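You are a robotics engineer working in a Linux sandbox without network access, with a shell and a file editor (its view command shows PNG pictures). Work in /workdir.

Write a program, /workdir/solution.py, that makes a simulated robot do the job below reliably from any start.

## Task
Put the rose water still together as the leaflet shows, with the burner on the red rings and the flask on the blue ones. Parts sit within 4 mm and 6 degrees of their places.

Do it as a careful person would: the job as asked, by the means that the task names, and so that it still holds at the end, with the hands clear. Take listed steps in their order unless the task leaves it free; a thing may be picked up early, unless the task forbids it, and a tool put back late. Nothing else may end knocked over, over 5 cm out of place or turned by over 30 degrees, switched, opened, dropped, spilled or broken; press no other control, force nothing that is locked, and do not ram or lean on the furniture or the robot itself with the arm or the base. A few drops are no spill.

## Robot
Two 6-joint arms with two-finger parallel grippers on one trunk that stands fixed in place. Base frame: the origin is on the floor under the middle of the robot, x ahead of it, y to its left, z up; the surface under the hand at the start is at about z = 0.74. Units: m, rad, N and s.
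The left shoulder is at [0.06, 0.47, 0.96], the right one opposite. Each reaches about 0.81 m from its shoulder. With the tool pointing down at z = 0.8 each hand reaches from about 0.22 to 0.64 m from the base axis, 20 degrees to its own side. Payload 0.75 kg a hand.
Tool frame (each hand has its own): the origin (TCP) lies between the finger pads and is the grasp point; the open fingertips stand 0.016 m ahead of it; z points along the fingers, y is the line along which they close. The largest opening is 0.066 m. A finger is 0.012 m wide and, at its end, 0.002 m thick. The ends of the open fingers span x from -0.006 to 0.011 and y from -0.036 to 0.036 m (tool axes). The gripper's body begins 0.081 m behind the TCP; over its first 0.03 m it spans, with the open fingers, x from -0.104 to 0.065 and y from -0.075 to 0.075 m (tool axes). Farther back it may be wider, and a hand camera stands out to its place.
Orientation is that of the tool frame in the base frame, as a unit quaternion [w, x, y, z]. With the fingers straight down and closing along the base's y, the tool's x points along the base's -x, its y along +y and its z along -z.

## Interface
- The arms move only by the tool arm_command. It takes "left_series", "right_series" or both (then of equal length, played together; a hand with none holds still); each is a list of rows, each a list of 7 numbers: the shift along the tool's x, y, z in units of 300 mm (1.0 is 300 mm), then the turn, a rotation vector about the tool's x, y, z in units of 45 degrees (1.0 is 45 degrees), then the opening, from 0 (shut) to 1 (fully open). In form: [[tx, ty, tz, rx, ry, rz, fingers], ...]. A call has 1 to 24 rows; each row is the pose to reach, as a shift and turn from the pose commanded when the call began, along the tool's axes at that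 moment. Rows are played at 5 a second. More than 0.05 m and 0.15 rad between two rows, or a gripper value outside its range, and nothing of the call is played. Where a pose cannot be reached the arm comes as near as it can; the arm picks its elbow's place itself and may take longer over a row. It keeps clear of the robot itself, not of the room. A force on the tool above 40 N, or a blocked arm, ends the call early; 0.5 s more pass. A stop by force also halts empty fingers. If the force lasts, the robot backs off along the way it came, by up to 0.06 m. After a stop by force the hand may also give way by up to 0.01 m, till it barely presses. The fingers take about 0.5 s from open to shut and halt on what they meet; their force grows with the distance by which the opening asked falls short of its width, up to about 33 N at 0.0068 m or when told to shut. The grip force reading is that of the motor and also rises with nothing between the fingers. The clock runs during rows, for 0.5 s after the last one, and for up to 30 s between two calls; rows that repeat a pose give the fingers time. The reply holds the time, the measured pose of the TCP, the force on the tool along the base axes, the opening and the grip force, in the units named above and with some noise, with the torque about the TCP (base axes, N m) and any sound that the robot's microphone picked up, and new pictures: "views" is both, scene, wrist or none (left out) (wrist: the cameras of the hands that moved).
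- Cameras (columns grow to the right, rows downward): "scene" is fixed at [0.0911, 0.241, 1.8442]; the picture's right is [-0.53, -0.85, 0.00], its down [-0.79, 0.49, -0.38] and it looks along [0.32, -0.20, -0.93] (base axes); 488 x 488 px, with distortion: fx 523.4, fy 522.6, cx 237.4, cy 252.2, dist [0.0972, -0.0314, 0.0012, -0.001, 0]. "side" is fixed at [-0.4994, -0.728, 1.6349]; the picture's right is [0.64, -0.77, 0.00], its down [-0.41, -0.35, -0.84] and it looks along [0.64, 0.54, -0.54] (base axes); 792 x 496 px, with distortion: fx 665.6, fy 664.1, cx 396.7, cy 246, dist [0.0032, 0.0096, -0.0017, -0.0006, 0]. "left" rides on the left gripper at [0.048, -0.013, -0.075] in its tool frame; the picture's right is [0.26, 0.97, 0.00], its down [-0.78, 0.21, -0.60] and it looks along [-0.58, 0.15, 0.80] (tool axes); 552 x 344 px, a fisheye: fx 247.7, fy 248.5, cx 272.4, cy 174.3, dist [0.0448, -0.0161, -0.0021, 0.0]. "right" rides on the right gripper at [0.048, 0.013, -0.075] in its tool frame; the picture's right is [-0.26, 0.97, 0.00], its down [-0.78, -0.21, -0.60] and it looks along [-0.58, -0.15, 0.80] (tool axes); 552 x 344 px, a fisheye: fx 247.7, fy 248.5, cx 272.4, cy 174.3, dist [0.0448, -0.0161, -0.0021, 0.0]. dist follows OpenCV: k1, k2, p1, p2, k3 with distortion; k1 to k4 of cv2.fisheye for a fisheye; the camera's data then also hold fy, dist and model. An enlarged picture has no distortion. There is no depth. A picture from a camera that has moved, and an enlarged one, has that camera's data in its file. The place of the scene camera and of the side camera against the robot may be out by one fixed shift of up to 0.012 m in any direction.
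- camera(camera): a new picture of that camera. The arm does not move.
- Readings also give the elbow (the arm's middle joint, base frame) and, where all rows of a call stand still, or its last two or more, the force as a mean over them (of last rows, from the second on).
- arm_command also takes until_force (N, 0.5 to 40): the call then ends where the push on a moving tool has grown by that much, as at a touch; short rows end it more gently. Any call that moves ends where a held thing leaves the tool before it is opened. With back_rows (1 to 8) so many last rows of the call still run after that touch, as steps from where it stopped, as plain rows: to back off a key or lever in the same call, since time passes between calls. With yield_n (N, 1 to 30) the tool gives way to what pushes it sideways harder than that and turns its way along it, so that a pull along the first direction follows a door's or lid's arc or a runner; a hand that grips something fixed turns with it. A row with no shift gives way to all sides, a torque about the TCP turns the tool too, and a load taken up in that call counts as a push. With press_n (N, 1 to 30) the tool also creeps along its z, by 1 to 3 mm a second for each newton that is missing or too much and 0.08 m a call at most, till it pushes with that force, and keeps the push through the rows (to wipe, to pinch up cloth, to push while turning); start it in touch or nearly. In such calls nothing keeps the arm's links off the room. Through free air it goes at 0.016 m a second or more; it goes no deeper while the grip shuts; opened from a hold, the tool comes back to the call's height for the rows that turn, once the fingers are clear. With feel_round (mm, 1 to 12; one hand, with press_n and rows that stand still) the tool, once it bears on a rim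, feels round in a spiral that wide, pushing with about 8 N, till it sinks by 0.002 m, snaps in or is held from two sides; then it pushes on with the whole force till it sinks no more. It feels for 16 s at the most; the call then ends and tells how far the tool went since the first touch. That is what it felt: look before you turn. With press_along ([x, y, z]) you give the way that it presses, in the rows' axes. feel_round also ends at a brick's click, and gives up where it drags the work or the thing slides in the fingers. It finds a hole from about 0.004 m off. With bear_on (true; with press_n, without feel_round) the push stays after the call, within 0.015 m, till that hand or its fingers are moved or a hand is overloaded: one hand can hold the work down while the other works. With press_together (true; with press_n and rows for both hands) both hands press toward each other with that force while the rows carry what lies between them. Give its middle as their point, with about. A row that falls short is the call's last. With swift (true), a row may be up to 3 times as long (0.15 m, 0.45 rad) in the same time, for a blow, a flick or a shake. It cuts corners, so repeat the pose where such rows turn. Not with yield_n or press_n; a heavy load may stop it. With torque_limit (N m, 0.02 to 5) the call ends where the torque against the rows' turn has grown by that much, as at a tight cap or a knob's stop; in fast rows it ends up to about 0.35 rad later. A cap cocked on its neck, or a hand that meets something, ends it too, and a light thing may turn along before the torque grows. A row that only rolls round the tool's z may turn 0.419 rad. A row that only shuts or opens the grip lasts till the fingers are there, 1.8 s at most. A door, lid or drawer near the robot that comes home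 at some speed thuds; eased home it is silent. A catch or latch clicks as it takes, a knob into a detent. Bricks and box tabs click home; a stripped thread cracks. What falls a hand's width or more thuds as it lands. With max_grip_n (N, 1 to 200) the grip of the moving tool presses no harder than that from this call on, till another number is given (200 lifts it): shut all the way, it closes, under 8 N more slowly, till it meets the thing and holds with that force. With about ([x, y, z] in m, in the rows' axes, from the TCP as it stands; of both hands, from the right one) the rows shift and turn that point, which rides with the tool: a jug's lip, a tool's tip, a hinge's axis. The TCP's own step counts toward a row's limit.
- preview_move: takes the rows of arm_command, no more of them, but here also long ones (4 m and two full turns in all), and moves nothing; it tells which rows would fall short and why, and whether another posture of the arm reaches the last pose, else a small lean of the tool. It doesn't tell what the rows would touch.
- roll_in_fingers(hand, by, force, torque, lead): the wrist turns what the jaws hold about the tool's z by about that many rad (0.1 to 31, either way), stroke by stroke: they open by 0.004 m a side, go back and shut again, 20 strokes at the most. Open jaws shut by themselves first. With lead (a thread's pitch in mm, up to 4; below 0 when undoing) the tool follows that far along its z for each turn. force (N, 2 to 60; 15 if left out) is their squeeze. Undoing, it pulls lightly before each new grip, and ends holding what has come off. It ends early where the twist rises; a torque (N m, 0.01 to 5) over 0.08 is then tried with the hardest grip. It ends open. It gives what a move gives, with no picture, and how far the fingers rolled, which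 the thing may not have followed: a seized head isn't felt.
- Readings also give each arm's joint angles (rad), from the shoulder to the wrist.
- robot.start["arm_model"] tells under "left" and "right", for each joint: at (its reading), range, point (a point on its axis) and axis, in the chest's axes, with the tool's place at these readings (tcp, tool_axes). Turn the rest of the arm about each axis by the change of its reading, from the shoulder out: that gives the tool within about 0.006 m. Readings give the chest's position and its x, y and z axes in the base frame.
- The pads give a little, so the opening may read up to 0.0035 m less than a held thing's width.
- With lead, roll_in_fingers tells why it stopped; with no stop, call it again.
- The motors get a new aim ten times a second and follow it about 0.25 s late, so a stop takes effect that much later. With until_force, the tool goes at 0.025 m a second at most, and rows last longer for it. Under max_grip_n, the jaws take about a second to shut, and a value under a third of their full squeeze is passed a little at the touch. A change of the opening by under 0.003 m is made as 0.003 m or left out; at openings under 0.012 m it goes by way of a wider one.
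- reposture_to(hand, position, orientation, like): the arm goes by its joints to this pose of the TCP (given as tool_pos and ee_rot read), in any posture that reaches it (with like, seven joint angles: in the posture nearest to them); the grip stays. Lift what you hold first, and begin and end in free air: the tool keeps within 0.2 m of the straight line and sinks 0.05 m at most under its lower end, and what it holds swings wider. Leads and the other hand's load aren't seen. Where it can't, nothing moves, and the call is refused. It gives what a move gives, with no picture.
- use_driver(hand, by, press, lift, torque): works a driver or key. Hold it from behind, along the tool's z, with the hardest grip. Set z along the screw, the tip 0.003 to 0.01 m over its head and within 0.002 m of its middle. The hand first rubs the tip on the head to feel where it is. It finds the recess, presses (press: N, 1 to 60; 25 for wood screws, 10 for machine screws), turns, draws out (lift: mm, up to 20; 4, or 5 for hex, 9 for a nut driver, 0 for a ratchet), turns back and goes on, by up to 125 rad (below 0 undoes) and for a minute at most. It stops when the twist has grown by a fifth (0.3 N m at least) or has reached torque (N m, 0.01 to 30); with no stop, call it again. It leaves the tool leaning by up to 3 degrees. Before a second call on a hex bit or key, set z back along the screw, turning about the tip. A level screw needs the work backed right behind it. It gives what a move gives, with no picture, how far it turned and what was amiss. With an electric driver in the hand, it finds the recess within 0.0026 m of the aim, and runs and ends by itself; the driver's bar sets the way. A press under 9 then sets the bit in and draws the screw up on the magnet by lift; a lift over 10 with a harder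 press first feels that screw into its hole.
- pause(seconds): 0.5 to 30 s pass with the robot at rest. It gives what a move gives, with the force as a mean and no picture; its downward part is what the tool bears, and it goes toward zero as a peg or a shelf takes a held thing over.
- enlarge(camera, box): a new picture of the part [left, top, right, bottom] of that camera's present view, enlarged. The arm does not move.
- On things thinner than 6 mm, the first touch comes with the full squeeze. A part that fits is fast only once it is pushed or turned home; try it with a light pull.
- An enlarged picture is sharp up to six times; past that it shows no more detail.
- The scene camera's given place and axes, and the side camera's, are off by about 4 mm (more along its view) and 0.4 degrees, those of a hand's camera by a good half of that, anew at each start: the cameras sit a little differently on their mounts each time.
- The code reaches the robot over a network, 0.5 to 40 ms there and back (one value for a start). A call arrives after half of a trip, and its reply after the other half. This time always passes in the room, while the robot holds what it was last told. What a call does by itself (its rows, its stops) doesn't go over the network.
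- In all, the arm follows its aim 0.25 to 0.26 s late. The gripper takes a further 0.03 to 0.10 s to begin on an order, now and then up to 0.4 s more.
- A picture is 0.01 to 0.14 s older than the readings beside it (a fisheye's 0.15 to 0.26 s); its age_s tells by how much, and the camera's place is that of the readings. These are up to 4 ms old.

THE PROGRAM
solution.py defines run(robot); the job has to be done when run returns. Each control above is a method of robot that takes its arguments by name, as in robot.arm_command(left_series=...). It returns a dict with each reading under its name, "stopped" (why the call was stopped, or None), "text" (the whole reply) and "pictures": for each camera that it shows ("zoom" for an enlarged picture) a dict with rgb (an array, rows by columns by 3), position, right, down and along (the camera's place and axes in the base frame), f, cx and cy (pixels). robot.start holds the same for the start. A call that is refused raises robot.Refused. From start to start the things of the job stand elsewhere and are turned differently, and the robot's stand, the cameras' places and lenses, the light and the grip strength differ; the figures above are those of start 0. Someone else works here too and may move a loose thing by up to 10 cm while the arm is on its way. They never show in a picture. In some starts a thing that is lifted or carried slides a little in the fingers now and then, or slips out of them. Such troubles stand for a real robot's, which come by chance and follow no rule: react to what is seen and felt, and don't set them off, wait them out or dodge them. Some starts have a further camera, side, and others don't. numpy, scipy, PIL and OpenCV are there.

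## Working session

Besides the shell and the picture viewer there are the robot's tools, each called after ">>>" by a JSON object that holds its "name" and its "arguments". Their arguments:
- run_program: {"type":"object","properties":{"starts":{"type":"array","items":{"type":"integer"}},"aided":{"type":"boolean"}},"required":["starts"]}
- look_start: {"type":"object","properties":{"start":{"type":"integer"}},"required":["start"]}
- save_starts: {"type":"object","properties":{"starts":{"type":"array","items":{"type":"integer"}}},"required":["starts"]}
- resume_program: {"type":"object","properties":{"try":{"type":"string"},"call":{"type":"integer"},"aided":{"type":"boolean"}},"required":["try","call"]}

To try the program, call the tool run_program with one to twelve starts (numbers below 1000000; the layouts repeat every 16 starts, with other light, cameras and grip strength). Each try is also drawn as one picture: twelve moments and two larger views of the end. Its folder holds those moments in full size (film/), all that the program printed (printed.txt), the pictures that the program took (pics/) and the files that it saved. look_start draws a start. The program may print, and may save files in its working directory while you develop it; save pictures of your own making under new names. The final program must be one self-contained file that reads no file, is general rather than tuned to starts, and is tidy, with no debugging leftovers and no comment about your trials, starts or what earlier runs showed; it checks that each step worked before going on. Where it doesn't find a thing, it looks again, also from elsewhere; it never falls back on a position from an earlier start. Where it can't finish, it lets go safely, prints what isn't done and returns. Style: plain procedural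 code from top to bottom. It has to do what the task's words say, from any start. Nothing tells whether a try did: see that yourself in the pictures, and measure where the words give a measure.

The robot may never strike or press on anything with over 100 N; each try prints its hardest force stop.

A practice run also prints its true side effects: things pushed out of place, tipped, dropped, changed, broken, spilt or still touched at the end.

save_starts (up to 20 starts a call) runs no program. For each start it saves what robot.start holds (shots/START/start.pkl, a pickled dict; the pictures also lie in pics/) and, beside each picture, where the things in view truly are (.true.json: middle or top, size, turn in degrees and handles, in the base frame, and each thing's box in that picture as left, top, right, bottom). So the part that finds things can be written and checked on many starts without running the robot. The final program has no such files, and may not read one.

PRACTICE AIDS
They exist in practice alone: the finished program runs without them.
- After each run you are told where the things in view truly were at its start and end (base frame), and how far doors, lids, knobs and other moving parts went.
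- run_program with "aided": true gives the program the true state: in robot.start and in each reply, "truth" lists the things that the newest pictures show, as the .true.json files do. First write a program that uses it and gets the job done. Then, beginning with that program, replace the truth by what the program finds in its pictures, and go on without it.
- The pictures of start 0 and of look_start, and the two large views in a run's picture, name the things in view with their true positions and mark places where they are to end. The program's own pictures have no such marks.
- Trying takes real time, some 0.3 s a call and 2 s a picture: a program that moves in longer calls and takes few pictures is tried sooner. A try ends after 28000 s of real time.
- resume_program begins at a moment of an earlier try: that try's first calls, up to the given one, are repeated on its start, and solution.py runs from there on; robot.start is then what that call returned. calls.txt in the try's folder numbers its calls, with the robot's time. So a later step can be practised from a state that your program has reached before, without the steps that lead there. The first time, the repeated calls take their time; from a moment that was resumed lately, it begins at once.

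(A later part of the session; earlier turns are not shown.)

```bash
cd /workdir && cat src/45_look.py src/40_motion.py src/27_world.py
```

```text
# ---------------------------------------------------------------- looking

# The share of its edges that a picture confirms by chance, and for a thing that is there.
CHANCE_MATCH, GOOD_MATCH = 0.2, 0.42
# Spreads (shift, turn) to allow a thing in turn when it is looked at again.
AT_REST = [(0.7 * MM, 0.6 * DEG), (4 * MM, 6 * DEG)]
ROUGHLY = [(3 * MM, 6 * DEG), (7 * MM, 13 * DEG)]
IN_HAND = np.array([(1, 0.3, 1, 10, 25, 10), (4, 0.7, 4, 50, 150, 50), (7, 1, 7, 80, 300, 80)]) / 1000


def close_up(robot, world, camera, point, radius):
    """A list with the enlarged view of a ball in the room; empty if the camera cannot see it."""
    lens = world["lenses"][camera]
    local = apply(inverse(where(world, camera + " eye")), point)
    centre, size = project(lens, local), np.array(lens["rgb"].shape[1::-1])
    half = int(np.clip(lens["f"] * radius / norm(local), 36, size.min() / 2))
    if local[2] < 0.02 or np.any(np.abs(centre - size / 2) > size / 2 + half / 2):
        return []
    x, y = (int(value) for value in np.clip(centre, half, size - half))
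    reply = robot.enlarge(camera=camera, box=[x - half, y - half, x + half, y + half])
    return [take_view(world, camera, reply["pictures"]["zoom"])]


def in_sight(world, view, name):
    """Whether half or more of a thing should show in a view."""
    return richness(name, outline(world, view, name)["weights"].sum()) > 0.8


def range_of(world, hand, name):
    return norm(middle(world, name) - where(world, hand + " eye")[:3, 3])


def look_around(robot, world, hand):
    """Calibrates an arm by all that its camera sees, and notes loose parts that have gone."""
    views = [take_view(world, hand, robot.camera(camera=hand)["pictures"][hand])]
    names = [name for name in things(world, "leaflet") if range_of(world, hand, name) < 0.6]
    trial = snapshot(world)
    fit(trial, views, names)
    matches = {name: match_of(trial, views, [name])[0] for name in names}
    if sum(match > GOOD_MATCH for match in matches.values()) > 1:
        fit(world, views, [name for name in names if matches[name] > GOOD_MATCH])
        for name in names:
            if (name in STEPS and not seated(world, name) and matches[name] < 0.25
                    and range_of(world, hand, name) < 0.3 and in_sight(world, views[0], name)
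                    and not examine(robot, world, name, [hand])):
                world["lost"].add(name)


def sunk(world, name):
    """Whether a part would be well below the ground."""
    corners = apply(where(world, name), SHAPES[name]["hull"])
    return name in STEPS and corners[:, 2].min() < ground(world, corners).min() - 8 * MM


def confirm(world, views, name, spreads, beside=(), pivot=None, guesses=()):
    """Fits a thing: as it is, with freer cameras, with wider spreads, and from further guesses.

    Gives how well it matches in the first view; if it is not seen there, all stays as it was.
    """
    best, score = None, -np.inf
    tries = [(world["pose"][name], spread) for spread in (spreads[0], *spreads)]
    for attempt, (guess, spread) in enumerate(tries + [(t, spreads[0]) for t in guesses]):
        trial = snapshot(world)
        trial["pose"][name] = guess
        loosen(trial, name, spread, pivot)
        for frame in [*beside, *[world["parent"][view["eye"]] for view in views]]:
            if attempt == 1 and frame in HANDS:
                loosen(trial, frame, (3 * MM, 0.014))
            elif attempt and (frame in STEPS or frame in HANDS):
                loosen(trial, frame, (1.5 * MM, 0.007))
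        fit(trial, views, [name, *beside])
        match, amount = match_of(trial, views[:1], [name])
        tumbled = angle_between(trial["pose"][name][:3, 2], world["pose"][name][:3, 2]) > 40 * DEG
        if match < GOOD_MATCH or tumbled and match * richness(name, amount) < 0.48 or sunk(trial, name):
            continue
        matches, amounts = np.array([match_of(trial, [view], [thing])
                                     for thing in (name, *beside) for view in views]).T
        own = np.arange(len(amounts)) < len(views)
        worth = matches - CHANCE_MATCH + 0.02 * (attempt == 0) - 0.04 * tumbled * own
        if worth @ (np.sqrt(amounts) * (1 + 2 * own)) > score:
            best, score = trial, worth @ (np.sqrt(amounts) * (1 + 2 * own))
        if matches[amounts > 25].min(initial=1) > 0.55 and not len(guesses):
            break
    if not best:
        return 0
    world.update(best)
    return match_of(world, views[:1], [name])[0]


def neighbours(world, name, count=3):
    """The nearest things, which help to place a camera."""
    skin = apply(where(world, name), SHAPES[name]["skin"])
    gaps = {thing: clearance(world, skin, 0, [thing], 0.1) for thing in things(world, name, "leaflet", *SOCKETS)}
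    return [thing for thing in sorted(gaps, key=gaps.get)[:count] if gaps[thing] < 0.1]


def note_ground(world, name):
    """Tells the filter that a loose part touches the ground, if it is seen to be that near it."""
    t, cov, slot = where(world, name), world["cov"], world["slot"][name]
    corners = apply(t, SHAPES[name]["hull"])
    heights = corners[:, 2] - ground(world, corners)
    if abs(heights.min()) < 5 * MM:
        low = heights < heights.min() + 2 * MM
        rates = np.r_[UP, np.cross(corners[low].mean(axis=0) - t[:3, 3], UP)]
        gain = cov[:, slot] @ rates / (rates @ cov[np.ix_(slot, slot)] @ rates + (1.5 * MM) ** 2)
        correct(world, dict(world["pose"]), -gain * (heights.min() + 0.3 * MM))
        world["cov"] = cov - np.outer(gain, rates @ cov[slot])


def sight(robot, world, name, cameras, spreads, pivot=None, guesses=()):
    """Takes close views of a thing and fits it, together with its neighbours."""
    point, radius = middle(world, name) - 0.01 * UP, SHAPES[name]["radius"] + 0.025
    views = [view for camera in cameras for view in close_up(robot, world, camera, point, radius)]
    views.sort(key=lambda view: match_of(world, [view], [name])[1] < 12)
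    beside = neighbours(world, name)
    for thing in beside:
        loosen(world, thing, (0.4 * MM, 0.4 * MM, 0.2 * MM, 0.003, 0.003, 0.003))
    match = confirm(world, views, name, spreads, beside, pivot, guesses)
    if match and name in STEPS and not world["parent"][name]:
        note_ground(world, name)
    return match


def check_still(robot, world, name, hand):
    """Sights a thing that should not have moved with both hands' cameras, if need be twice."""
    if not any(sight(robot, world, name, [first, other(first)], AT_REST) for first in (hand, other(hand))):
        lose(world, name)


def examine(robot, world, name, cameras):
    """Sights a thing whose pose is only roughly known: it may lie flatter, be turned or end for end."""
    t, centre, guesses = world["pose"][name], SHAPES[name]["middle"], []
    if name in STEPS:
        tilts = np.abs(lying_tilts(name))
        tilt = tilts[np.abs(tilts - angle_between(t[:3, 2], UP)).argmin()]
        flat = swing(t[:3, 2], about(2, heading(t[:3, 2])) @ about(1, tilt) @ UP) @ t[:3, :3]
        ways = [flat, t[:3, :3]] + [flat @ about(0, np.pi)] * int(abs(np.cos(tilt)) < 0.2)
        spins = about(2, np.arange(0, {"coil": 360, "tripod": 120}.get(name, 1), 30) * DEG)
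        guesses = pose(apply(t, centre), np.vstack([way @ spins for way in ways])) @ pose(-centre)
    return sight(robot, world, name, cameras, ROUGHLY, guesses=guesses)


def examine_all_round(robot, world, name, cameras):
    """Sights a part that may have tumbled, trying it with its axis in every direction."""
    t, weight = where(world, name), SHAPES[name]["skin"].mean(axis=0)
    turns = turns_for(np.arange(7) * 30 * DEG, 30 * DEG)
    guesses = pose(apply(t, weight), turns) @ pose(-weight)
    if hover(world, name, t) < 0.01:
        guesses = [shifted(guess, -hover(world, name, guess) * UP) for guess in guesses]
    return sight(robot, world, name, cameras, ROUGHLY, guesses=guesses)


def watch_place(hand):
    return np.array([0.34, 0.37 * np.sign(SHOULDER[hand][1]), 1.0])


def watch(robot, world, hand):
    """Has an idle hand look at the base from its own side."""
    place = watch_place(hand)
    if norm(where(world, hand)[:3, 3] - place) > 0.05:
        target = middle(world, "base") if "base" in world["pose"] else [0.47, 0, TABLE]
        travel(robot, world, hand, pointing(place, heading(target - place), 33 * DEG), WIDEST)
        look_around(robot, world, hand)


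# ---------------------------------------------------------------- moving the arms

def play(robot, world, hand, aims):
    """Sends the arm through these commanded joint angles, one row for each."""
    arm = world[hand]
    tools = [tool_at(hand, arm["aim"])]
    for goal in tool_at(hand, aims):
        first, step = tools[-1], difference(goal, tools[-1])
        count = int(max(norm(step[:3]) / 0.048, norm(step[3:]) / 0.14)) + 1
        tools += [nudged(first, step * (k + 1) / count) for k in range(count)]
    while len(tools) > 1:
        steps = np.array([difference(inverse(tools[0]) @ t, np.eye(4)) for t in tools[1:25]])
        steps = steps[np.maximum.accumulate(norm(steps[:, 3:])) < 2.5]
        rows = np.c_[steps[:, :3] / 0.3, steps[:, 3:] / (45 * DEG),
                     np.full(len(steps), arm["opening"] / WIDEST)]
        reply = robot.arm_command(**{f"{hand}_series": rows.tolist()})
        take_reading(world, hand, reply)
        world["thud"] |= "thud" in reply["text"]
        if reply["stopped"] or "out of reach" in reply["text"]:
            arm["aim"] = arm["q"] + lead(world, hand, arm["q"], 0)
            raise Trouble(reply["stopped"] or f"the {hand} hand fell short")
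        tools = tools[len(steps):]
    arm["aim"] = aims[-1]


def lead(world, hand, q, sense):
    """How far commands must run ahead of joints that turn in this sense, for weight and friction."""
    links = arm_at(world, hand, q)
    out = norm((links[3][..., :2, 3] + links[6][..., :2, 3]) / 2 - SHOULDER[hand][:2])[..., None]
    sag = np.array([0, 0, 6.5, 0, 1.5, 0]) + out * [0, 49.5, 0, 0, 0, 0]
    friction = np.array([2.8, 5, 7.5, 2.7, 4, 3.5]) + out * [0, 31, 0, 0, 0, 0]
    return (sense * friction - sag) / 1000


def follow(robot, world, hand, way, pace):
    """Leads the joints along a way, easing in and out; pace is the longest row (m)."""
    tools = tool_at(hand, way)
    steps = np.array([difference(b, a) for a, b in zip(tools, tools[1:])])
    marks = np.r_[0, np.cumsum(np.maximum(norm(steps[:, :3]), 0.3 * norm(steps[:, 3:])) + 1e-9)]
    count = np.arange(int(marks[-1] / pace) + 4)
    speeds = np.minimum(1, np.minimum(0.35 * (count + 1), 0.15 * 2.0 ** count[::-1]))
    times = np.cumsum(np.r_[speeds, np.zeros(4 if marks[-1] > 0.06 else 1)]) / speeds.sum() * marks[-1]
    q, lately = (np.column_stack([np.interp(t, marks, column) for column in way.T])
                 for t in (times, times - 0.012))
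    play(robot, world, hand, q + lead(world, hand, q, np.clip((q - lately) / 0.002, -1, 1)))


def glide(robot, world, hand, goal, pace=0.012):
    way = straight(world, hand, world[hand]["q"], goal)
    if leeway(way[1:]).min() < -0.1:
        raise Trouble(f"the {hand} hand cannot reach")
    follow(robot, world, hand, way, pace)


def travel(robot, world, hand, goal, opening=None):
    """Goes round whatever is in the way to a pose, and sets the fingers before it arrives."""
    arm, q = world[hand], reach(world, hand, goal)
    opening = arm["opening"] if opening is None else opening
    if leeway(q) < -0.1:
        raise Trouble(f"the {hand} hand cannot reach")
    if np.abs(q - arm["q"]).max() > 0.03:
        follow(robot, world, hand, route(world, hand, q, max(opening, arm["width"])), 0.035)
    if opening != arm["opening"]:
        set_fingers(robot, world, hand, opening)


def settle(robot, world, hand, goal, point, tolerance):
    """Glides to a pose, and again until a point of the tool's frame is where that pose puts it."""
    for _ in range(5):
        glide(robot, world, hand, goal)
        if norm((apply(where(world, hand), point) - apply(goal, point)) / tolerance) < 1:
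            return


def set_fingers(robot, world, hand, opening):
    world[hand]["opening"] = min(opening, WIDEST)
    play(robot, world, hand, np.tile(world[hand]["aim"], (2, 1)))


def pointing(position, azimuth, tilt):
    """A tool pose whose fingers lean from straight down toward an azimuth."""
    return pose(position, about(2, azimuth) @ about(1, np.pi - tilt))


def backed(tool, way):
    return tool @ pose(-way * UP)


def withdraw(robot, world, hand):
    """Raises an arm from its work, straight up if it is too hemmed in to plan a way."""
    q = world[hand]["q"]
    raised = np.clip(q - [0, 0.25, 0, 0, 0, 0], JOINT_LOW, JOINT_HIGH)
    way = np.array([q, raised])
    with contextlib.suppress(Trouble):
        way = route(world, hand, raised, world[hand]["width"])
    follow(robot, world, hand, way, 0.02)


def park(robot, world, hand):
    """Takes a hand out of the scene camera's view, and gives it an exactly known command."""
    side = np.sign(SHOULDER[hand][1])
    goal = pointing((0.04, 0.2 * side, 0.98), -95 * DEG * side, 0)
    if things(world):
        travel(robot, world, hand, arm_at(world, hand, joints_for(hand, goal))[6], WIDEST)
    world[hand]["aim"] = joints_for(hand, goal)
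    take_reading(world, hand, robot.reposture_to(
        hand=hand, position=goal[:3, 3].tolist(),
        orientation=np.roll(Rotation.from_matrix(goal[:3, :3]).as_quat(), 1).tolist(),
        like=np.insert(world[hand]["aim"] * SENSE[hand], 2, 0).tolist()))


# ---------------------------------------------------------------- what is known of the room
# world["pose"][name] is a frame's pose in world["parent"][name] (None: the room).
# world["cov"] is the joint covariance of all frames, six numbers (shift, turn) for each.
# The room's frame is the robot's base as the scene camera first sees it.  A seated part's parent
# is what it sits on, and a held part's parent is the hand.
# The arms' links are frames too, so every picture from a hand also calibrates its arm.

LINK_SPREADS = np.array([(12, 11, 2, 3, 3, 16), (0.5, 0, 0, 0, 11, 0), (0, 0, 0.5, 0, 11, 0),
                         (0, 0, 0.5, 0, 0, 38), (0, 0, 0, 0, 38, 0), (0, 0, 0.5, 2, 2, 38),
                         (0.7, 0.7, 0.7, 3.5, 3.5, 3.5)]) / 1000


def set_frame(world, name, t, spread=(0, 0), parent=None):
    """Enters a frame anew; spread is (shift, turn), or six standard deviations."""
    if name not in world["slot"]:
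        world["slot"][name] = len(world["cov"]) + np.arange(6)
        world["cov"] = np.pad(world["cov"], (0, 6))
    slot = world["slot"][name]
    world["pose"][name], world["parent"][name] = t, parent
    world["cov"][slot, :] = world["cov"][:, slot] = 0
    loosen(world, name, spread)


def loosen(world, name, spread, pivot=None):
    """Allows that a frame has shifted, and turned about a pivot (a thing: about its middle)."""
    t, ways = world["pose"][name], np.diag(np.repeat(spread, 6 // len(spread)).astype(float))
    if name == "base" or name in FIXTURES:
        ways *= [1, 1, 0, 0, 0, 0.3]
    if name in STEPS and not len(SHAPES[name]["rods"]):
        ways[3:, 3:] -= np.outer(ways[3:, 3:] @ t[:3, 2], t[:3, 2])
    if name in STEPS:
        pivot = apply(t, SHAPES[name]["middle"]) if pivot is None else pivot
        ways[3:, :3] = np.cross(ways[3:, 3:], t[:3, 3] - pivot)
    world["cov"][np.ix_(world["slot"][name], world["slot"][name])] += ways.T @ ways


def lineage(world, name):
    return [name] + lineage(world, world["parent"][name]) if name else []


def where(world, name):
    return where(world, world["parent"][name]) @ world["pose"][name] if name else np.eye(4)


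def middle(world, name):
    return apply(where(world, name), SHAPES[name]["middle"])


def attach(world, name, parent, spread):
    set_frame(world, name, inverse(where(world, parent)) @ where(world, name), spread, parent)


def snapshot(world):
    return {key: world[key].copy() for key in ("pose", "parent", "slot", "cov")}


def things(world, *without):
    """The names of what is known to stand on the table."""
    return [name for name in world["pose"] if name in SHAPES and name not in without
            and not lineage(world, name)[-1].startswith(HANDS)]


def held_by(world, hand):
    return next((name for name in STEPS if world["parent"].get(name) == hand), None)


def seated(world, name):
    return name in STEPS and world["parent"].get(name) == STEPS[name][0]


def riders(world, name):
    """The parts that sit on a thing, or on one another on it."""
    return [part for part in STEPS if seated(world, part) and name in lineage(world, part)[1:]]


def lose(world, name):
    world["lost"].add(name)
    raise Trouble(f"the {name} is not seen where it should be")


def other(hand):
    return HANDS[hand == "left"]


def link_names(hand):
    return [f"{hand} link {j}" for j in range(6)] + [hand]


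def arm_at(world, hand, q):
    """Where the links and the tool truly are at these joint readings."""
    return chain([world["pose"][name] for name in link_names(hand)], q - world[hand]["q"])


def reach(world, hand, t):
    """The joint readings at which the tool truly is at these poses."""
    back = SHOULDER[hand] - world["pose"][f"{hand} link 0"][:3, 3]
    q = goal = joints_for(hand, shifted(t, back))
    for _ in range(3):
        q = q + wrap(goal - joints_for(hand, shifted(arm_at(world, hand, q)[6], back)))
    return np.where(goal[..., 2:3] > JOINT_LOW[2] - 0.1, q, goal)


def leeway(q):
    """How far (rad) the joints stay inside their easy range."""
    return np.minimum(q - JOINT_LOW, JOINT_HIGH - q).min(axis=-1)


def read_joints(reply, hand):
    """The joint readings, sharpened by the tool's position, which has more digits."""
    q = np.delete(reply[f"{hand}_joint angles"], 2) * SENSE[hand]
    links = chain([pose(place) for place in link_places(hand)], q)
    rates = jacobian(links, links[6][:3, 3])[:3]
    miss = reply[f"{hand}_tool_pos"] - links[6][:3, 3]
    return q + np.linalg.solve(rates.T @ rates + 0.04 * np.eye(6), rates.T @ miss)


def turn_arm(world, hand, q):
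    """Turns the arm's frames to new joint readings; what was local to the old posture fades."""
    arm = world[hand]
    for name, axis, change in zip(link_names(hand), JOINT_AXES, q - arm["q"]):
        world["pose"][name] = world["pose"][name] @ pose(rotation=about(axis, change))
    kept, slot, home = np.exp(-norm(q - arm["q"])), world["slot"][hand], pose(HAND_LENGTH * UP)
    world["pose"][hand] = nudged(home, kept * difference(world["pose"][hand], home))
    world["cov"][slot, :] *= kept
    world["cov"][:, slot] *= kept
    loosen(world, hand, LINK_SPREADS[6] * np.sqrt(1 - kept ** 2))
    arm["q"] = q


def take_reading(world, hand, reply):
    turn_arm(world, hand, read_joints(reply, hand))
    width = world[hand]["width"] = reply[f"{hand}_gripper_width"]
    for side in (-1, 1):
        set_frame(world, f"{hand} finger {side}", pose((0, side * width / 2, 0)), parent=hand)


def take_view(world, camera, picture):
    """A hand camera's picture comes with a fresh reading of its arm."""
    if camera in HANDS:
        tool = camera_pose(picture) @ inverse(world[camera]["mount"])
        turn_arm(world, camera, joints_for(camera, tool))
        loosen(world, camera, (0.15 * MM, 0.001))
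    return view_of(picture, camera)


def new_world(start):
    """The robot and its cameras; each hand's camera is placed by the fingers that it sees."""
    world = {"pose": {}, "parent": {}, "slot": {}, "cov": np.zeros((0, 0)),
             "lenses": start["pictures"], "lost": {*FIXTURES, "base", *STEPS}, "strayed": set(),
             "tried": collections.defaultdict(list), "surveys": 0, "thud": False}
    set_frame(world, "scene eye", camera_pose(start["pictures"]["scene"]))
    for hand in HANDS:
        q, names = read_joints(start, hand), link_names(hand)
        world[hand] = {"q": np.zeros(6), "aim": q, "opening": WIDEST}
        for name, place, spread, parent in zip(names, link_places(hand), LINK_SPREADS, [None] + names):
            set_frame(world, name, pose(place), spread, parent)
        take_reading(world, hand, start)
        world[hand]["mount"] = inverse(where(world, hand)) @ camera_pose(start["pictures"][hand])
        set_frame(world, hand + " eye", world[hand]["mount"], (2.5 * MM, 0.15 * DEG), hand)
        fit(world, [view_of(start["pictures"][hand], hand)], [hand + " finger -1", hand + " finger 1"])
        loosen(world, hand + " eye", (0.3 * MM, 0))
    return world
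```

```bash
cd /workdir && cat src/00_head.py src/22_job.py src/25_arm.py src/30_vision.py; cat dev/hooks.py; cat dev/t15.py; cat build.sh
```

```text
"""Puts the rose water still together in the order of its leaflet.

Every part has a shape model.  The models' edges are fitted to the pictures, and one Kalman
filter keeps the poses of the parts, the cameras and the hands.  Each part is then picked,
lined up over its seat by sight, set down and checked before the next one is begun.
Lengths are in metres, except in the shape tables, which are in millimetres.
"""
import collections
import contextlib
import functools
import itertools

import cv2
import numpy as np
from scipy.linalg import block_diag
from scipy.spatial import ConvexHull, KDTree
from scipy.spatial.transform import Rotation

MM = 0.001
DEG = np.pi / 180
UP = np.array([0.0, 0.0, 1.0])
TABLE = 0.74
HANDS = ("left", "right")


# ---------------------------------------------------------------- poses (4 x 4 matrices)

def norm(v):
    return np.sqrt(np.sum(np.square(v), axis=-1))


def unit(v):
    return v / np.maximum(norm(v), 1e-12)[..., None]


def turn(vector):
    return cv2.Rodrigues(np.asarray(vector, float))[0]


def turn_vector(rotation):
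    return Rotation.from_matrix(rotation).as_rotvec()


def about(axis, angle):
    """Rotation matrices about the x (0), y (1) or z (2) axis, for one angle or many."""
    i, j = (axis + 1) % 3, (axis + 2) % 3
    out = np.zeros(np.shape(angle) + (3, 3))
    out[..., axis, axis] = 1
    out[..., i, i] = out[..., j, j] = np.cos(angle)
    out[..., j, i] = np.sin(angle)
    out[..., i, j] = -out[..., j, i]
    return out


def angle_between(a, b):
    return np.arccos(np.clip(np.sum(a * b, axis=-1), -1, 1))


def swing(a, b):
    """The shortest rotation that takes the direction a to the direction b."""
    return turn(unit(np.cross(a, b) + [1e-10, 0, 0]) * angle_between(a, b))


def wrap(angle):
    return (angle + np.pi) % (2 * np.pi) - np.pi


def pose(position=(0, 0, 0), rotation=np.eye(3)):
    many = np.broadcast_shapes(np.shape(position)[:-1], np.shape(rotation)[:-2])
    out = np.zeros(many + (4, 4))
    out[..., :3, :3], out[..., :3, 3], out[..., 3, 3] = rotation, position, 1
    return out


def inverse(t):
    back = np.swapaxes(t[..., :3, :3], -1, -2)
    return pose(-(back @ t[..., :3, 3:])[..., 0], back)


def apply(t, points):
    moved = points @ np.swapaxes(t[..., :3, :3], -1, -2)
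    return moved + (t[..., None, :3, 3] if np.ndim(points) > 1 else t[..., :3, 3])


def shifted(t, shift):
    return pose(t[..., :3, 3] + shift, t[..., :3, :3])


def nudged(t, step):
    return pose(t[:3, 3] + step[:3], turn(step[3:]) @ t[:3, :3])


def difference(a, b):
    """The step for which nudged(b, step) is a."""
    return np.r_[a[:3, 3] - b[:3, 3], turn_vector(a[:3, :3] @ b[:3, :3].T)]


def heading(v):
    return np.arctan2(v[..., 1], v[..., 0])


# ---------------------------------------------------------------- the job (millimetres)

# The leaflet's steps: the part, what it sits on, its place there (x, z), how far above that place
# it is clear of everything, and how far above it the tight fit begins.
STEPS = {
    "burner": ("base", RED, 16, 5, 5),
    "wick": ("burner", 0, 22, 12, 12),
    "stove": ("base", RED, 16, 54, 5),
    "boiler": ("stove", 0, 58.5, 8, 8),
    "column": ("boiler", 0, 55.3, 9, 9),
    "basket": ("column", 0, 11.7, 41, 41),
    "dome": ("column", 0, 44.2, 22, 9),
    "flask": ("base", BLUE, 16, 5, 5),
    "funnel": ("flask", 0, 38, 12, 12),
    "tripod": ("base", BLUE, 16, 73, 5),
    "bucket": ("tripod", 0, 83.3, 7, 7),
    "coil": ("bucket", 0, -8, 78, 16),
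    "pipe": ("dome", -RED, 12, 9, 9),
    "thermometer": ("pipe", RED, 69.5, 16, 16),
}
# How many ways round a part may sit; those not named are round.
WAYS_ROUND = {"tripod": 3, "pipe": 1, "base": 1}

# Where each thing can be held: height on its axis, distance from the axis (0: across the part,
# else by its wall), width, how much wider to open, how far the fingertips reach past that place,
# and a penalty.
GRIPS = {
    "burner": [(15, 0, 48, 14, 6, 0), (32, 0, 20, 14, 3.5, 2)],
    "wick": [(21, 0, 14, 14, 4, 0), (6, 0, 12, 14, 4, 2), (20, 0, 14, 9, 2.5, 3)],
    "stove": [(56, 40.7, 3, 14, 9, 0), (10, 40.7, 3, 14, 9, 1), (61, 40.7, 3, 9, 4, 3), (5, 40.7, 3, 9, 4, 3)],
    "boiler": [(59, 0, 56, 10, 6, 0), (59, 26.8, 3, 14, 6, 3)],
    "column": [(41, 0, 56, 10, 8, 0), (28, 0, 56, 10, 8, 0.5), (44, 26.7, 3, 14, 8, 3)],
    "basket": [(48, 0, 13, 14, 5, 0), (16, 0, 48, 14, 7, 1)],
    "dome": [(52, 0, 17, 14, 6, 0), (17, 0, 59, 7, 6, 3)],
    "flask": [(24, 0, 40, 14, 7, 0), (46, 0, 18, 14, 5, 0.3), (22, 0, 40, 9, 4, 3)],
    "funnel": [(30, 0, 38, 14, 4, 0), (6, 0, 10, 14, 4, 2), (30, 0, 38, 9, 3, 3)],
    "tripod": [(86, 37, 12, 14, 5, 0), (2.5, 40.2, 6, 14, 4, 2)],
    "bucket": [(60, 36, 3, 14, 9, 0), (64, 36, 3, 9, 4, 3), (2, 0, 56, 9, 2, 3)],
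    "coil": [(94, 0, 16, 14, 7, 0), (5, 0, 7.5, 14, 6, 2)],
    "pipe": [(0, 0, 10, 14, 6, 0), (-18, 0, 10, 14, 6, 0.5), (18, 0, 10, 14, 6, 1),
             (-18, 0, 10, 9, 2.5, 3), (12, 0, 10, 9, 2.5, 3), (78, 0, 13, 10, 3.5, 4), (30, 0, 10, 10, 3, 5)],
    "thermometer": [(22, 0, 30, 14, 4.5, 0), (22, 0, 30, 8, 2.5, 3)],
    "base": [(21, 0, 55, 11, 1, 0), (21, 0, 48, 14, 1, 0)],
}
# The base is held by one of its inner rings, the pipe across its long stretch or one of its ends.
ENDS = [pose((RED * MM, 0, 0)), pose((BLUE * MM, 0, 0))]
GRIP_AXES = {"base": ENDS, "pipe": [pose((4 * MM, 0, 69.6 * MM), about(1, 104 * DEG))] * 5 + ENDS}

# The things that the job does not move: from what, in which way (m) and how far round to look for each.
FIXTURES = {"boiler board": (None, 0.48, 0.33, 0.17), "cooler board": ("boiler board", 0, -0.6, 0.12),
            "leaflet": ("boiler board", 0.3, -0.3, 0.11)}


class Trouble(Exception):
    """A step did not go as planned."""


# ---------------------------------------------------------------- the arms' geometry
# Joint angles are kept as six numbers, with the left arm's turned to the right arm's sense.

SHOULDER = {"left": np.array([0.06, 0.47, 0.96]), "right": np.array([0.06, -0.47, 0.96])}
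SENSE = {"left": np.array([-1, 1, 1, -1, 1, -1]), "right": np.ones(6)}
UPPER_ARM, UPPER_ARM_BEND, FOREARM, HAND_LENGTH = 0.30585, 0.19595, 0.3, 0.1997
JOINT_AXES = (2, 1, 1, 2, 1, 2)
JOINT_LOW = np.array([-2.2, -0.75, 0.45, -2.8, 0.25, -2.9])
JOINT_HIGH = np.array([2.2, 1.13, 2.75, 2.8, 2.1, 2.9])
WIDEST = 0.066


def link_places(hand):
    """Where each link, and last the tool, sits in the link before it."""
    return [SHOULDER[hand], 0 * UP, about(1, UPPER_ARM_BEND) @ UP * UPPER_ARM, FOREARM * UP,
            0 * UP, 0 * UP, HAND_LENGTH * UP]


def chain(links, turns):
    """The poses of the six links and the tool, after turning the joints."""
    out = [np.eye(4)]
    for j, axis in enumerate(JOINT_AXES):
        out.append(out[-1] @ links[j] @ pose(rotation=about(axis, turns[..., j])))
    return out[1:] + [out[-1] @ links[6]]


def tool_at(hand, q):
    """The tool's pose as the robot itself reckons it."""
    return chain([pose(place) for place in link_places(hand)], q)[6]


def jacobian(links, point):
    return np.array([np.r_[np.cross(t[:3, axis], point - t[:3, 3]), t[:3, axis]]
                     for t, axis in zip(links, JOINT_AXES)]).T


def joints_for(hand, t):
    """The inverse of tool_at; the arm comes out stretched where a pose is too far."""
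    wrist = t[..., :3, 3] - HAND_LENGTH * t[..., :3, 2] - SHOULDER[hand]
    far = np.clip(norm(wrist), 0.05, UPPER_ARM + FOREARM - 1e-5)
    waist = heading(wrist)
    shoulder = (np.arctan2(norm(wrist[..., :2]), wrist[..., 2]) - UPPER_ARM_BEND
                - np.arccos((UPPER_ARM ** 2 + far ** 2 - FOREARM ** 2) / (2 * UPPER_ARM * far)))
    elbow = (np.pi + UPPER_ARM_BEND
             - np.arccos((UPPER_ARM ** 2 + FOREARM ** 2 - far ** 2) / (2 * UPPER_ARM * FOREARM)))
    m = about(1, -shoulder - elbow) @ about(2, -waist) @ t[..., :3, :3]
    return np.stack([waist, shoulder, elbow, np.arctan2(m[..., 1, 2], m[..., 0, 2]),
                     np.arccos(np.clip(m[..., 2, 2], -1, 1)),
                     np.arctan2(m[..., 2, 1], -m[..., 2, 0])], axis=-1)


def hand_balls(opening):
    """Balls (x, y, z, radius in the tool's frame) that fill the fingers and the gripper."""
    balls = []
    for z, low, high, inset, r, count in (
            (15, -2.5, 9, 0, 1, 4), (11, -4, 10, 0, 1.8, 4), (5, -6, 11, 0, 3, 3),
            (-3, -9, 12, 0.5, 4.7, 3), (-14, -14, 14, 2, 6.2, 3), (-26, -19, 16, 3.5, 8, 3),
            (-40, -24, 20, 5, 10, 3), (-56, -31, 27, 7, 11, 3), (-70, -31, 27, 7, 11, 3)):
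        balls += [(x, side * (opening / 2 / MM + inset + r), z, r)
                  for x in np.linspace(low + r, high - r, count) for side in (-1, 1)]
    balls += [(x, y, -92, 21) for x in (-21, 11) for y in (-60, -30, 0, 30, 60)]
    balls += [(x, y, -86, 17) for x in (32, 52) for y in (-13, 13)]
    balls += [(-88, 0, -116, 36), (-50, 0, -120, 24), (-8, 0, -125, 38), (0, 0, -160, 38),
              (0, 0, -200, 45)]
    return np.array(balls) * MM


# ---------------------------------------------------------------- pictures

def project(lens, points):
    """Pixel coordinates of points given in the camera's frame."""
    xy, depth = points[..., :2], points[..., 2:]
    if lens.get("model") == "fisheye":
        angle = np.arctan2(norm(xy)[..., None], depth)
        xy = unit(xy) * angle * np.polyval([*lens["dist"][::-1], 1], np.minimum(angle, 1.5) ** 2)
    else:
        xy = xy / np.maximum(depth, 1e-3)
        if lens.get("model"):
            k1, k2, p1, p2, k3 = lens["dist"]
            r2 = np.minimum(norm(xy)[..., None] ** 2, 1.0)
            xy = (xy * (np.polyval([k3, k2, k1, 1], r2) + 2 * (xy @ [p2, p1])[..., None])
                  + r2 * [p2, p1])
    return xy * [lens["f"], lens.get("fy", lens["f"])] + [lens["cx"] - 0.5, lens["cy"] - 0.5]


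def camera_pose(picture):
    return pose(picture["position"], Rotation.from_matrix(
        np.column_stack([picture[key] for key in ("right", "down", "along")])).as_matrix())


def view_of(picture, camera):
    """A picture made ready for fitting; dark tones are stretched so that their edges count."""
    tone = cv2.GaussianBlur(np.sqrt(np.float32(picture["rgb"]) + 12), (0, 0), 0.7)
    grain = np.median(norm(tone[::4, 2::4] - tone[::4, :-2:4])) / 2
    return {**picture, "eye": camera + " eye", "tone": tone, "faint": max(0.1, 3 * float(grain))}


def edge_maps(view, level):
    """How clearly an edge runs at each of eight slopes, in a picture halved level times."""
    maps = view.setdefault("maps", [])
    if not maps:
        gx, gy = (cv2.Sobel(view["tone"], -1, dx, 1 - dx, scale=1 / 8) for dx in (1, 0))
        xx, xy, yy = (cv2.GaussianBlur(cv2.transform(m, np.ones((1, 3))), (0, 0), 0.7)
                      for m in (gx * gx, gx * gy, gy * gy))
        size = np.hypot(xx - yy, 2 * xy) + 1e-9
        clear = size / (xx + yy + (2 * view["faint"]) ** 2)
        angles = np.arange(8) * np.pi / 4
        agree = cv2.transform(cv2.merge([(xx - yy) / size, 2 * xy / size]),
                              np.c_[np.cos(angles), np.sin(angles)])
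        maps.append(clear[..., None] * (np.square(np.square(np.maximum(agree, 0))) - 3 / 16))
    while len(maps) <= level:
        maps.append(cv2.pyrDown(cv2.dilate(maps[-1], np.ones((3, 3)))))
    return maps[level]


def outline(world, view, name, margin=-3):
    """The edges of a thing in a view: room points, pixels, normals, weights and pixel rates."""
    eye, t = where(world, view["eye"]), where(world, name)
    points, tangents, weights = edges(SHAPES[name], apply(inverse(t), eye[:3, 3]))
    points, tangents = apply(t, points), tangents @ t[:3, :3].T
    local = apply(inverse(eye), points)
    pixels = project(view, local)
    size = np.array(view["rgb"].shape[1::-1])
    keep = np.all((pixels > -margin) & (pixels < size - 1 + margin), axis=1)
    keep &= (local[:, 2] > 0.5 * norm(local)) & (local[:, 2] > 0.02)
    lifted = points + unit(eye[:3, 3] - points) * 1.5 * MM
    for other in world["pose"]:
        if other in SHAPES and other != name and keep.any():
            back = inverse(where(world, other))
            keep[keep] = ~hides(SHAPES[other], apply(back, lifted[keep]), apply(back, eye[:3, 3]))
    points, tangents, local, pixels = points[keep], tangents[keep], local[keep], pixels[keep]
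    rates = np.stack([project(view, local + 1e-6 * row) - pixels for row in eye[:3, :3]], 2) / 1e-6
    along = (rates @ tangents[..., None])[..., 0]
    shown = np.minimum(1, norm(along) * norm(local) / view["f"])
    return {"view": view, "name": name, "points": points, "pixels": pixels, "rates": rates,
            "normals": unit(along)[:, ::-1] * [1, -1], "weights": weights[keep] * shown}


def pixel_rates(world, line):
    """How the pixels of an outline move with each of the filter's numbers."""
    out = np.zeros((len(line["points"]), 2, len(world["cov"])))
    for sign, start in ((1, line["name"]), (-1, line["view"]["eye"])):
        for name in lineage(world, start):
            axes = where(world, world["parent"][name])[:3, :3]
            lever = line["points"] - where(world, name)[:3, 3]
            both = [line["rates"] @ axes, np.cross(lever[:, None], line["rates"]) @ axes]
            out[:, :, world["slot"][name]] += sign * np.concatenate(both, axis=2)
    return out


def crossings(line, reach):
    """The picture's edges along each normal of an outline: their offsets and strengths."""
    steps = np.arange(-reach - 2, reach + 3)
    normals = line["normals"][:, None]
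    colours = 0
    for aside in (-2, -1, 0, 1, 2):
        at = line["pixels"][:, None] + steps[:, None] * normals + aside * normals[..., ::-1] * [1, -1]
        colours += cv2.remap(line["view"]["tone"], np.float32(at), None, cv2.INTER_LINEAR,
                             borderMode=cv2.BORDER_REPLICATE) / 5
    slope = norm(colours[:, 2:] - colours[:, :-2]) / 2 + 1e-6
    before, here, after = slope[:, :-2], slope[:, 1:-1], slope[:, 2:]
    peak = (here > before) & (here >= after)
    offsets = steps[2:-2] + peak * (after - before) / np.maximum(4 * here - 2 * (before + after), 1e-6)
    strength = here ** 2 / (here ** 2 + line["view"]["faint"] ** 2)
    return offsets, peak * strength * np.sqrt(here / cv2.dilate(here, np.ones((1, 7))))


def agreement(line):
    """For each point of an outline, how well an edge of the picture lies on it (0 to 1)."""
    if not len(line["points"]):
        return np.zeros(0)
    offsets, strength = crossings(line, 3)
    slack = np.hypot(0.95, 0.17 * MM * norm(line["rates"][:, :1]))
    return np.max(strength * np.exp(-0.5 * (offsets / slack) ** 2), axis=1)


def covariance_root(world):
    free = np.diag(world["cov"]) > 0
    values, vectors = np.linalg.eigh(world["cov"][free][:, free])
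    keep = values > 1e-13
    return np.eye(len(free))[:, free] @ (vectors[:, keep] * np.sqrt(values[keep]))


def correct(world, before, step):
    for name, t in before.items():
        world["pose"][name] = nudged(t, step[world["slot"][name]])


def outlines(world, views, names, margin=-3):
    lines = [outline(world, view, name, margin) for view in views for name in names]
    return [line for line in lines if line["weights"].sum() > 3]


def evenly(weights, count):
    """The indices of so many points, spread by their weights."""
    return np.searchsorted(np.cumsum(weights), (np.arange(count) + 0.5) / count * weights.sum())


def search(world, views, names, root):
    """Tries many corrections that the covariance allows, coarse to fine; gives the best."""
    lines = outlines(world, views, names)
    if not lines:
        return np.zeros(root.shape[1])
    chance = np.random.default_rng(0)
    shares = np.array([np.sqrt(line["weights"].sum()) for line in lines])
    probes = []
    for line, share in zip(lines, shares / shares.sum()):
        i = evenly(line["weights"], int(300 * share) + 1)
        slopes = np.round(heading(line["normals"][i]) * 8 / np.pi).astype(int) % 8
        probes.append((line["view"], line["pixels"][i], slopes, pixel_rates(world, line)[i] @ root))
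    rates = np.concatenate([probe[3] for probe in probes])
    gains, ways = np.linalg.eigh(np.tensordot(rates, rates, ((0, 1), (0, 1))) / len(rates))
    ways, gains = ways[:, gains > 0.1], np.sqrt(gains[gains > 0.1])
    best = np.zeros((1, len(gains)))
    if not len(gains) or gains.max() < 1.2:
        return ways @ best[0]
    top = int(np.clip(np.log2(gains.max() / 3), 0, 4))
    for stage, level in enumerate([top, top] + list(np.repeat(np.arange(top, -1, -1), 2))):
        spread = 1 / np.hypot(1.5, gains / (0.8 * 2 ** level)) if stage else 1.2
        tries = np.repeat(best, (1200 if stage else 5000) // len(best), axis=0)
        tries = np.vstack([best, tries + spread * chance.standard_normal(tries.shape)])
        score = -0.003 * np.sum(tries ** 2, axis=1)
        for view, pixels, slopes, rate in probes:
            maps = edge_maps(view, level)
            at = (np.float32(rate @ ways) @ np.float32(tries.T) + np.float32(pixels[..., None]))
            at = (at / 2 ** int(level) + 0.5).astype(np.int32)
            rows, columns = at[:, 1].clip(0, maps.shape[0] - 1), at[:, 0].clip(0, maps.shape[1] - 1)
            score += maps[rows, columns, slopes[:, None]].sum(axis=0) / len(rates)
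        order = np.argsort(-score)[:300]
        spots = tries[order] * gains / 2 ** level
        crowded = np.tril(norm(spots[:, None] - spots) < 1.5, -1).any(axis=1)
        best = tries[order[~crowded][:16]]
    return ways @ best[0]


def flaws(line):
    """The ways in which a whole outline may be off, as no shape or lens is exact: shift and size."""
    spokes = line["pixels"] - line["pixels"].mean(axis=0)
    growth = np.sum(spokes * line["normals"], axis=1) / norm(spokes).mean()
    error = (1.2 if line["name"] in SOCKETS else 0.2) * MM * norm(line["rates"][:, 0]).mean()
    return np.c_[line["normals"], growth] * np.hypot(0.35, error)


def fit(world, views, names):
    """Moves the filter's frames until the named things lie on their edges in the views."""
    before, root = dict(world["pose"]), covariance_root(world)
    state = search(world, views, names, root)
    count, doubt = len(state), np.eye(len(state))
    for widths in ((2.5, 2.5, 2, 1.5), (1.5, 1.2, 1, 1), (0.8, 0.8, 0.8)):
        correct(world, before, root @ state[:count])
        lines = outlines(world, views, names)
        if not lines:
            break
        rates = np.vstack([np.sum(pixel_rates(world, line) * line["normals"][..., None], axis=1)
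                           for line in lines])
        rates = np.hstack([rates @ root, block_diag(*map(flaws, lines))])
        state = np.r_[state[:count], np.zeros(3 * len(lines))]
        offsets, strength = (np.vstack(m) for m in zip(*[crossings(line, 6) for line in lines]))
        offsets = offsets + (rates @ state)[:, None]
        trust = np.concatenate([line["weights"] * min(0.5, 40 / line["weights"].sum())
                                / (0.4 ** 2 + (0.12 * MM * norm(line["rates"][:, 0])) ** 2)
                                for line in lines])
        for width in widths:
            match = strength * np.exp(-0.5 * ((offsets - (rates @ state)[:, None]) / width) ** 2)
            total = match.sum(axis=1) + 1e-12
            weighted = rates.T * (trust * total / (total + 0.15))
            doubt = np.linalg.inv(np.eye(len(state)) + weighted @ rates)
            state = doubt @ (weighted @ (np.sum(match * offsets, axis=1) / total))
    correct(world, before, root @ state[:count])
    world["cov"] = root @ doubt[:count, :count] @ root.T


def match_of(world, views, names):
    """The share of the things' edges that the views confirm, and how much edge is in sight."""
    lines = outlines(world, views, names)
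    amount = sum(line["weights"].sum() for line in lines)
    return sum(agreement(line) @ line["weights"] for line in lines) / max(amount, 1), amount


# ---- dev hooks
import pickle,time,sys,traceback,os
np.set_printoptions(precision=1,suppress=True,linewidth=200)
NM={'still base':'base','spirit burner':'burner','wick holder':'wick','stove ring':'stove','copper boiler':'boiler','brass column':'column','petal basket':'basket','onion dome':'dome','blue flask':'flask','small funnel':'funnel','tripod':'tripod','cooling bucket':'bucket','cooling coil':'coil','swan neck pipe':'pipe','thermometer':'thermometer','still leaflet':'leaflet'}
LIMIT=1100
DEV={'n':0,'pic':0,'truth':{},'t':0,'depth':0,'t0':time.time()}
def log(*a):
    with open('log.txt','a') as f: print('%d p%d'%(DEV['n'],DEV['pic']),*a,file=f)
def keep(kind,world,**kw):
    with open('snap.pkl','ab') as f: pickle.dump({'kind':kind,'n':DEV['n'],'pic':DEV['pic'],'world':{k:v for k,v in world.items() if k!='lenses'},'truth':DEV['truth'],**kw},f)
class Spy:
    def __init__(s,r): s.r=r; s.start=r.start; s.Refused=r.Refused; s.see(r.start)
    def see(s,r):
        for t in r.get('truth') or []: DEV['truth'][NM.get(t['name'],t['name'])]=t
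        for p in r.get('pictures',{}).values(): p['pic']=DEV['pic']
    def __getattr__(s,k):
        def f(**kw):
            if DEV['n']>LIMIT: raise RuntimeError('call limit')
            r=getattr(s.r,k)(**kw); DEV['n']+=1; DEV['pic']+=bool(r.get('pictures')); s.see(r)
            if 'left_force' in r: DEV['last']=r
            ex=[l for l in r['text'].split('\n') if not l.startswith(('left_','right_','time','chest','left joints','right joints','stops so','picture'))]
            if ex and k not in('enlarge','camera'): log('TEXT',ex)
            return r
        return f
def wrapf(name,after=None,before=None):
    g=globals(); f=g[name]
    def w(*a,**k):
        b=before(*a,**k) if before else None
        try: r=f(*a,**k)
        except Trouble as e:
            if not getattr(e,'told',0): e.told=1; log('TROUBLE in',name,e)
            raise
        if after: after(r,b,*a,**k)
        return r
    g[name]=w
def _err(world,name):
    t=DEV['truth'].get(name)
    if not t or 'centre' not in t or name not in world['pose']: return ''
    c=apply(where(world,name),SHAPES[name]['hull']); return 'err %s tilt %.0f/%.0f'%(((c.min(0)+c.max(0))/2-t['centre'])*1e3,angle_between(where(world,name)[:3,2],UP)/DEG,t.get('tilt',-1))
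def _cb(world,views,name,spreads,beside=(),pivot=None,guesses=()):
    if views and 'top' not in views[0]['eye']: keep('confirm',world,views=[{k:x for k,x in v.items() if k not in('rgb','tone','maps')} for v in views],name=name,spreads=spreads,beside=beside,pivot=pivot,guesses=guesses)
    return world['pose'][name]@pose(SHAPES[name]['middle']),[where(world,h) for h in HANDS]
def _ca(r,b,world,views,name,spreads,beside=(),pivot=None,guesses=()):
    d=difference(world['pose'][name]@pose(SHAPES[name]['middle']),b[0])
    log('  see' if r else '  NOTSEEN',name,' '.join('%s%.2f/%d'%(v['eye'][0],*match_of(world,[v],[name])) for v in views),'d',d[:3]*1e3,d[3:]/DEG,'hands %.1f %.1f'%tuple(norm(where(world,h)[:3,3]-t[:3,3])*1e3 for h,t in zip(HANDS,b[1])),
        ('off %s %.1f'%((where(world,name)[:3,3]-seat_of(world,name)[:3,3])*1e3,angle_between(where(world,name)[:3,2],UP)/DEG) if len(views)>1 and name in STEPS and all(k in world['pose'] for k in (STEPS[name][0],'coil','base')) else ''),_err(world,name))
wrapf('confirm',_ca,_cb)
wrapf('look_around',lambda r,b,robot,world,h:log('  around',h,difference(where(world,h),b)*1e3),lambda robot,world,h:where(world,h))
wrapf('settle',lambda r,b,robot,world,h,goal,point,tol,**k:log('  settle',DEV['n']-b[0],b[1],'->',(apply(where(world,h),point)-apply(goal,point))*1e3),lambda robot,world,h,goal,point,tol,**k:(DEV['n'],(apply(where(world,h),point)-apply(goal,point))*1e3))
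wrapf('glide',lambda r,b,robot,world,h,goal,*a:log('   glide',(where(world,h)[:3,3]-goal[:3,3])*1e3,'F',DEV['last'][h+'_force']))
wrapf('grasp',lambda r,b,robot,world,h,name,grip:log('  width %.1f of %.0f'%(world[h]['width']*1e3,grip['width']*1e3),DEV['last'][h+'_grip_force']),lambda robot,world,h,name,grip:log('GRASP',name,h,'tilt %.0f'%(angle_between(-grip['tool'][:3,2],UP)/DEG*np.sign(-grip['tool'][2,0])),'w',grip['width'],'q',reach(world,h,where(world,name)@grip['tool'])))
wrapf('advance',lambda r,b,robot,world,name:log('DONE' if seated(world,name) else 'MOVED',name,_err(world,name),'lost',world['lost'] or '','real %d cpu %d'%(time.time()-DEV['t0'],time.process_time())),lambda robot,world,name:keep('advance',world,name=name))
wrapf('plan_move',lambda r,b,world,name,aside:log(' PLAN',name,'aside'*aside,r[1],'w%.0f lean %.0f'%(r[2].get('width',0)*1e3,angle_between(-(where(world,name)@r[2]['tool'])[:3,2],UP)/DEG),'' if r[0]=='seat' else r[0]+' ','at',(middle(world,name)*1e3).round(),'tilt %.0f'%(angle_between(where(world,name)[:3,2],UP)/DEG)),lambda world,name,aside:keep('plan',world,name=name,aside=aside))
wrapf('drag_base',lambda r,b,robot,world,h,*a:log(' dragged',(where(world,h)[:3,3])*1e3),lambda robot,world,h,grip,*a:log('DRAG',h,grip['width'],difference(a[0][-1]@grip['tool'],a[0][0]@grip['tool'])*1e3))
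wrapf('detect',lambda r,b,world,view,name:log('  detect',view['eye'],name,'%.2f'%r[0],apply(r[1],SHAPES[name]['middle'])*1e3,'tilt %.0f'%(angle_between(r[1][:3,2],UP)/DEG)))
wrapf('survey',lambda r,b,robot,world:(log('SURVEYED lost',world['lost'],'seated',[k for k in STEPS if seated(world,k)],'cpu %d'%time.process_time()),keep('survey',world)),lambda robot,world:log('SURVEY lost',world['lost'] if world['surveys'] else 'all'))
wrapf('route',None,lambda world,h,goal,opening:keep('route',world,h=h,goal=goal,opening=opening))
for _k in('approach','lift','set_down','insert','free_hand','inspect','park','withdraw','open_hand'): wrapf(_k,None,lambda robot,world,*a,_k=_k:log(' '+_k,*[x for x in a if isinstance(x,str)]))
for _k in('play','check_hold','lose'): wrapf(_k)
def _fa(r,b,robot,world,h,way,pace):
    load=held_by(world,h)
    with open('follow.pkl','ab') as f: pickle.dump(dict(n=DEV['n'],h=h,goal=way[-1],aim=world[h]['aim'],q=world[h]['q'],q0=b,sense=DEV['sense'][-1],load=load,pace=pace,at=load and apply(world['pose'][load],SHAPES[load]['middle']),F=DEV['last'][h+'_force']),f)
wrapf('lead',lambda r,b,world,h,q,sense:DEV.update(sense=sense))
wrapf('follow',_fa,lambda robot,world,h,way,pace:world[h]['q'])
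wrapf('play',lambda r,b,robot,world,h,aims:'base' in world['lost'] and not world[h]['opening'] and log('   pull',where(world,h)[:3,3]*1e3,'lead',(world[h]['aim']-world[h]['q'])*1e3,'F',DEV['last'][h+'_force'],'w %.1f'%(world[h]['width']*1e3)))
_run=run
def run(robot):
    try: _run(Spy(robot))
    except Exception: log(traceback.format_exc()); print(traceback.format_exc()[-600:])
    print('calls',DEV['n'],'real %d cpu %d'%(time.time()-DEV['t0'],time.process_time()))
wrapf('cross_check',lambda r,b,robot,world:log('CROSS',r))
from vz import *
_r=refine; R=[]; FEAT=[]
def refine(*a): R.append(_r(*a)); return R[-1]
def centre(k,t): c=apply(t,SHAPES[k]['hull']); return (c.min(0)+c.max(0))/2
def one(f):
    V,W,T=pickle.load(open(f,'rb')); w=W['scene']; v=view_of(V['scene'],'scene top'); t0=time.time(); o=f[14:17]; S={}; C={}
    for k in [*FIXTURES,*COLOURS]:
        if k=='base': read_colours(w,v); [explain(w,v,n) for n in FIXTURES]
        R.clear(); FEAT.clear(); s,t=detect(w,v,k); set_frame(w,k,t); C[k]=(list(R),list(FEAT))
        if k in COLOURS: explain(w,v,k)
        s2=max([r[0] for r in R if norm(apply(r[1],SHAPES[k]['middle'])-middle(w,k))>.012 or r[1][:3,2]@t[:3,2]<.8]+[0]); S[k]=(s,s2)
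    E={k:(centre(k,where(w,k))-T[k]['centre'])*1e3 for k in S if k in T}; m=np.median(list(E.values()),0); o+=' edge %.3f off %s'%(w['edge'],m.round())
    for k,e in E.items():
        e=e-m; t=where(w,k); tt=T[k]; tl=angle_between(t[:3,2],UP)/DEG; ye=wrap((heading(t[:3,0])-tt['yaw']*DEG)*WAYS_ROUND.get(k,1))/DEG/WAYS_ROUND.get(k,1)
        if norm(e)>7 or abs(tl-tt['tilt'])>7 or (k in (*WAYS_ROUND,*FIXTURES) and abs(ye)>4): o+=' | %s %.2f e%s tilt %.0f/%d y%.0f'%(k,S[k][0],e.round(),tl,tt['tilt'],ye)
    pickle.dump((w,C,m),open(os.path.dirname(f)+'/world.pkl','wb'))
    return o+' t%.0f'%(time.time()-t0),S
import vz; vz.refine=refine; vz.FEAT=FEAT
if __name__=='__main__':
    import multiprocessing as mp
    A=mp.Pool(2).map(one,[f for f in sorted(glob.glob('runs/*/top*.pkl')) if len(sys.argv)<2 or any('start%s/'%a in f for a in sys.argv[1:])],1)
    for o,S in A: print(o)
    for k in S: x=np.array([a[1][k] for a in A]); print('%s %.2f/%.2f (2nd %.2f, gap %.2f);'%(k,x[:,0].min(),x[:,0].mean(),x[:,1].max(),(x[:,0]-x[:,1]).min()),end=' ')
#!/bin/sh
cd /workdir; cat src/*.py "$@" > solution.py; python -m py_compile solution.py
```

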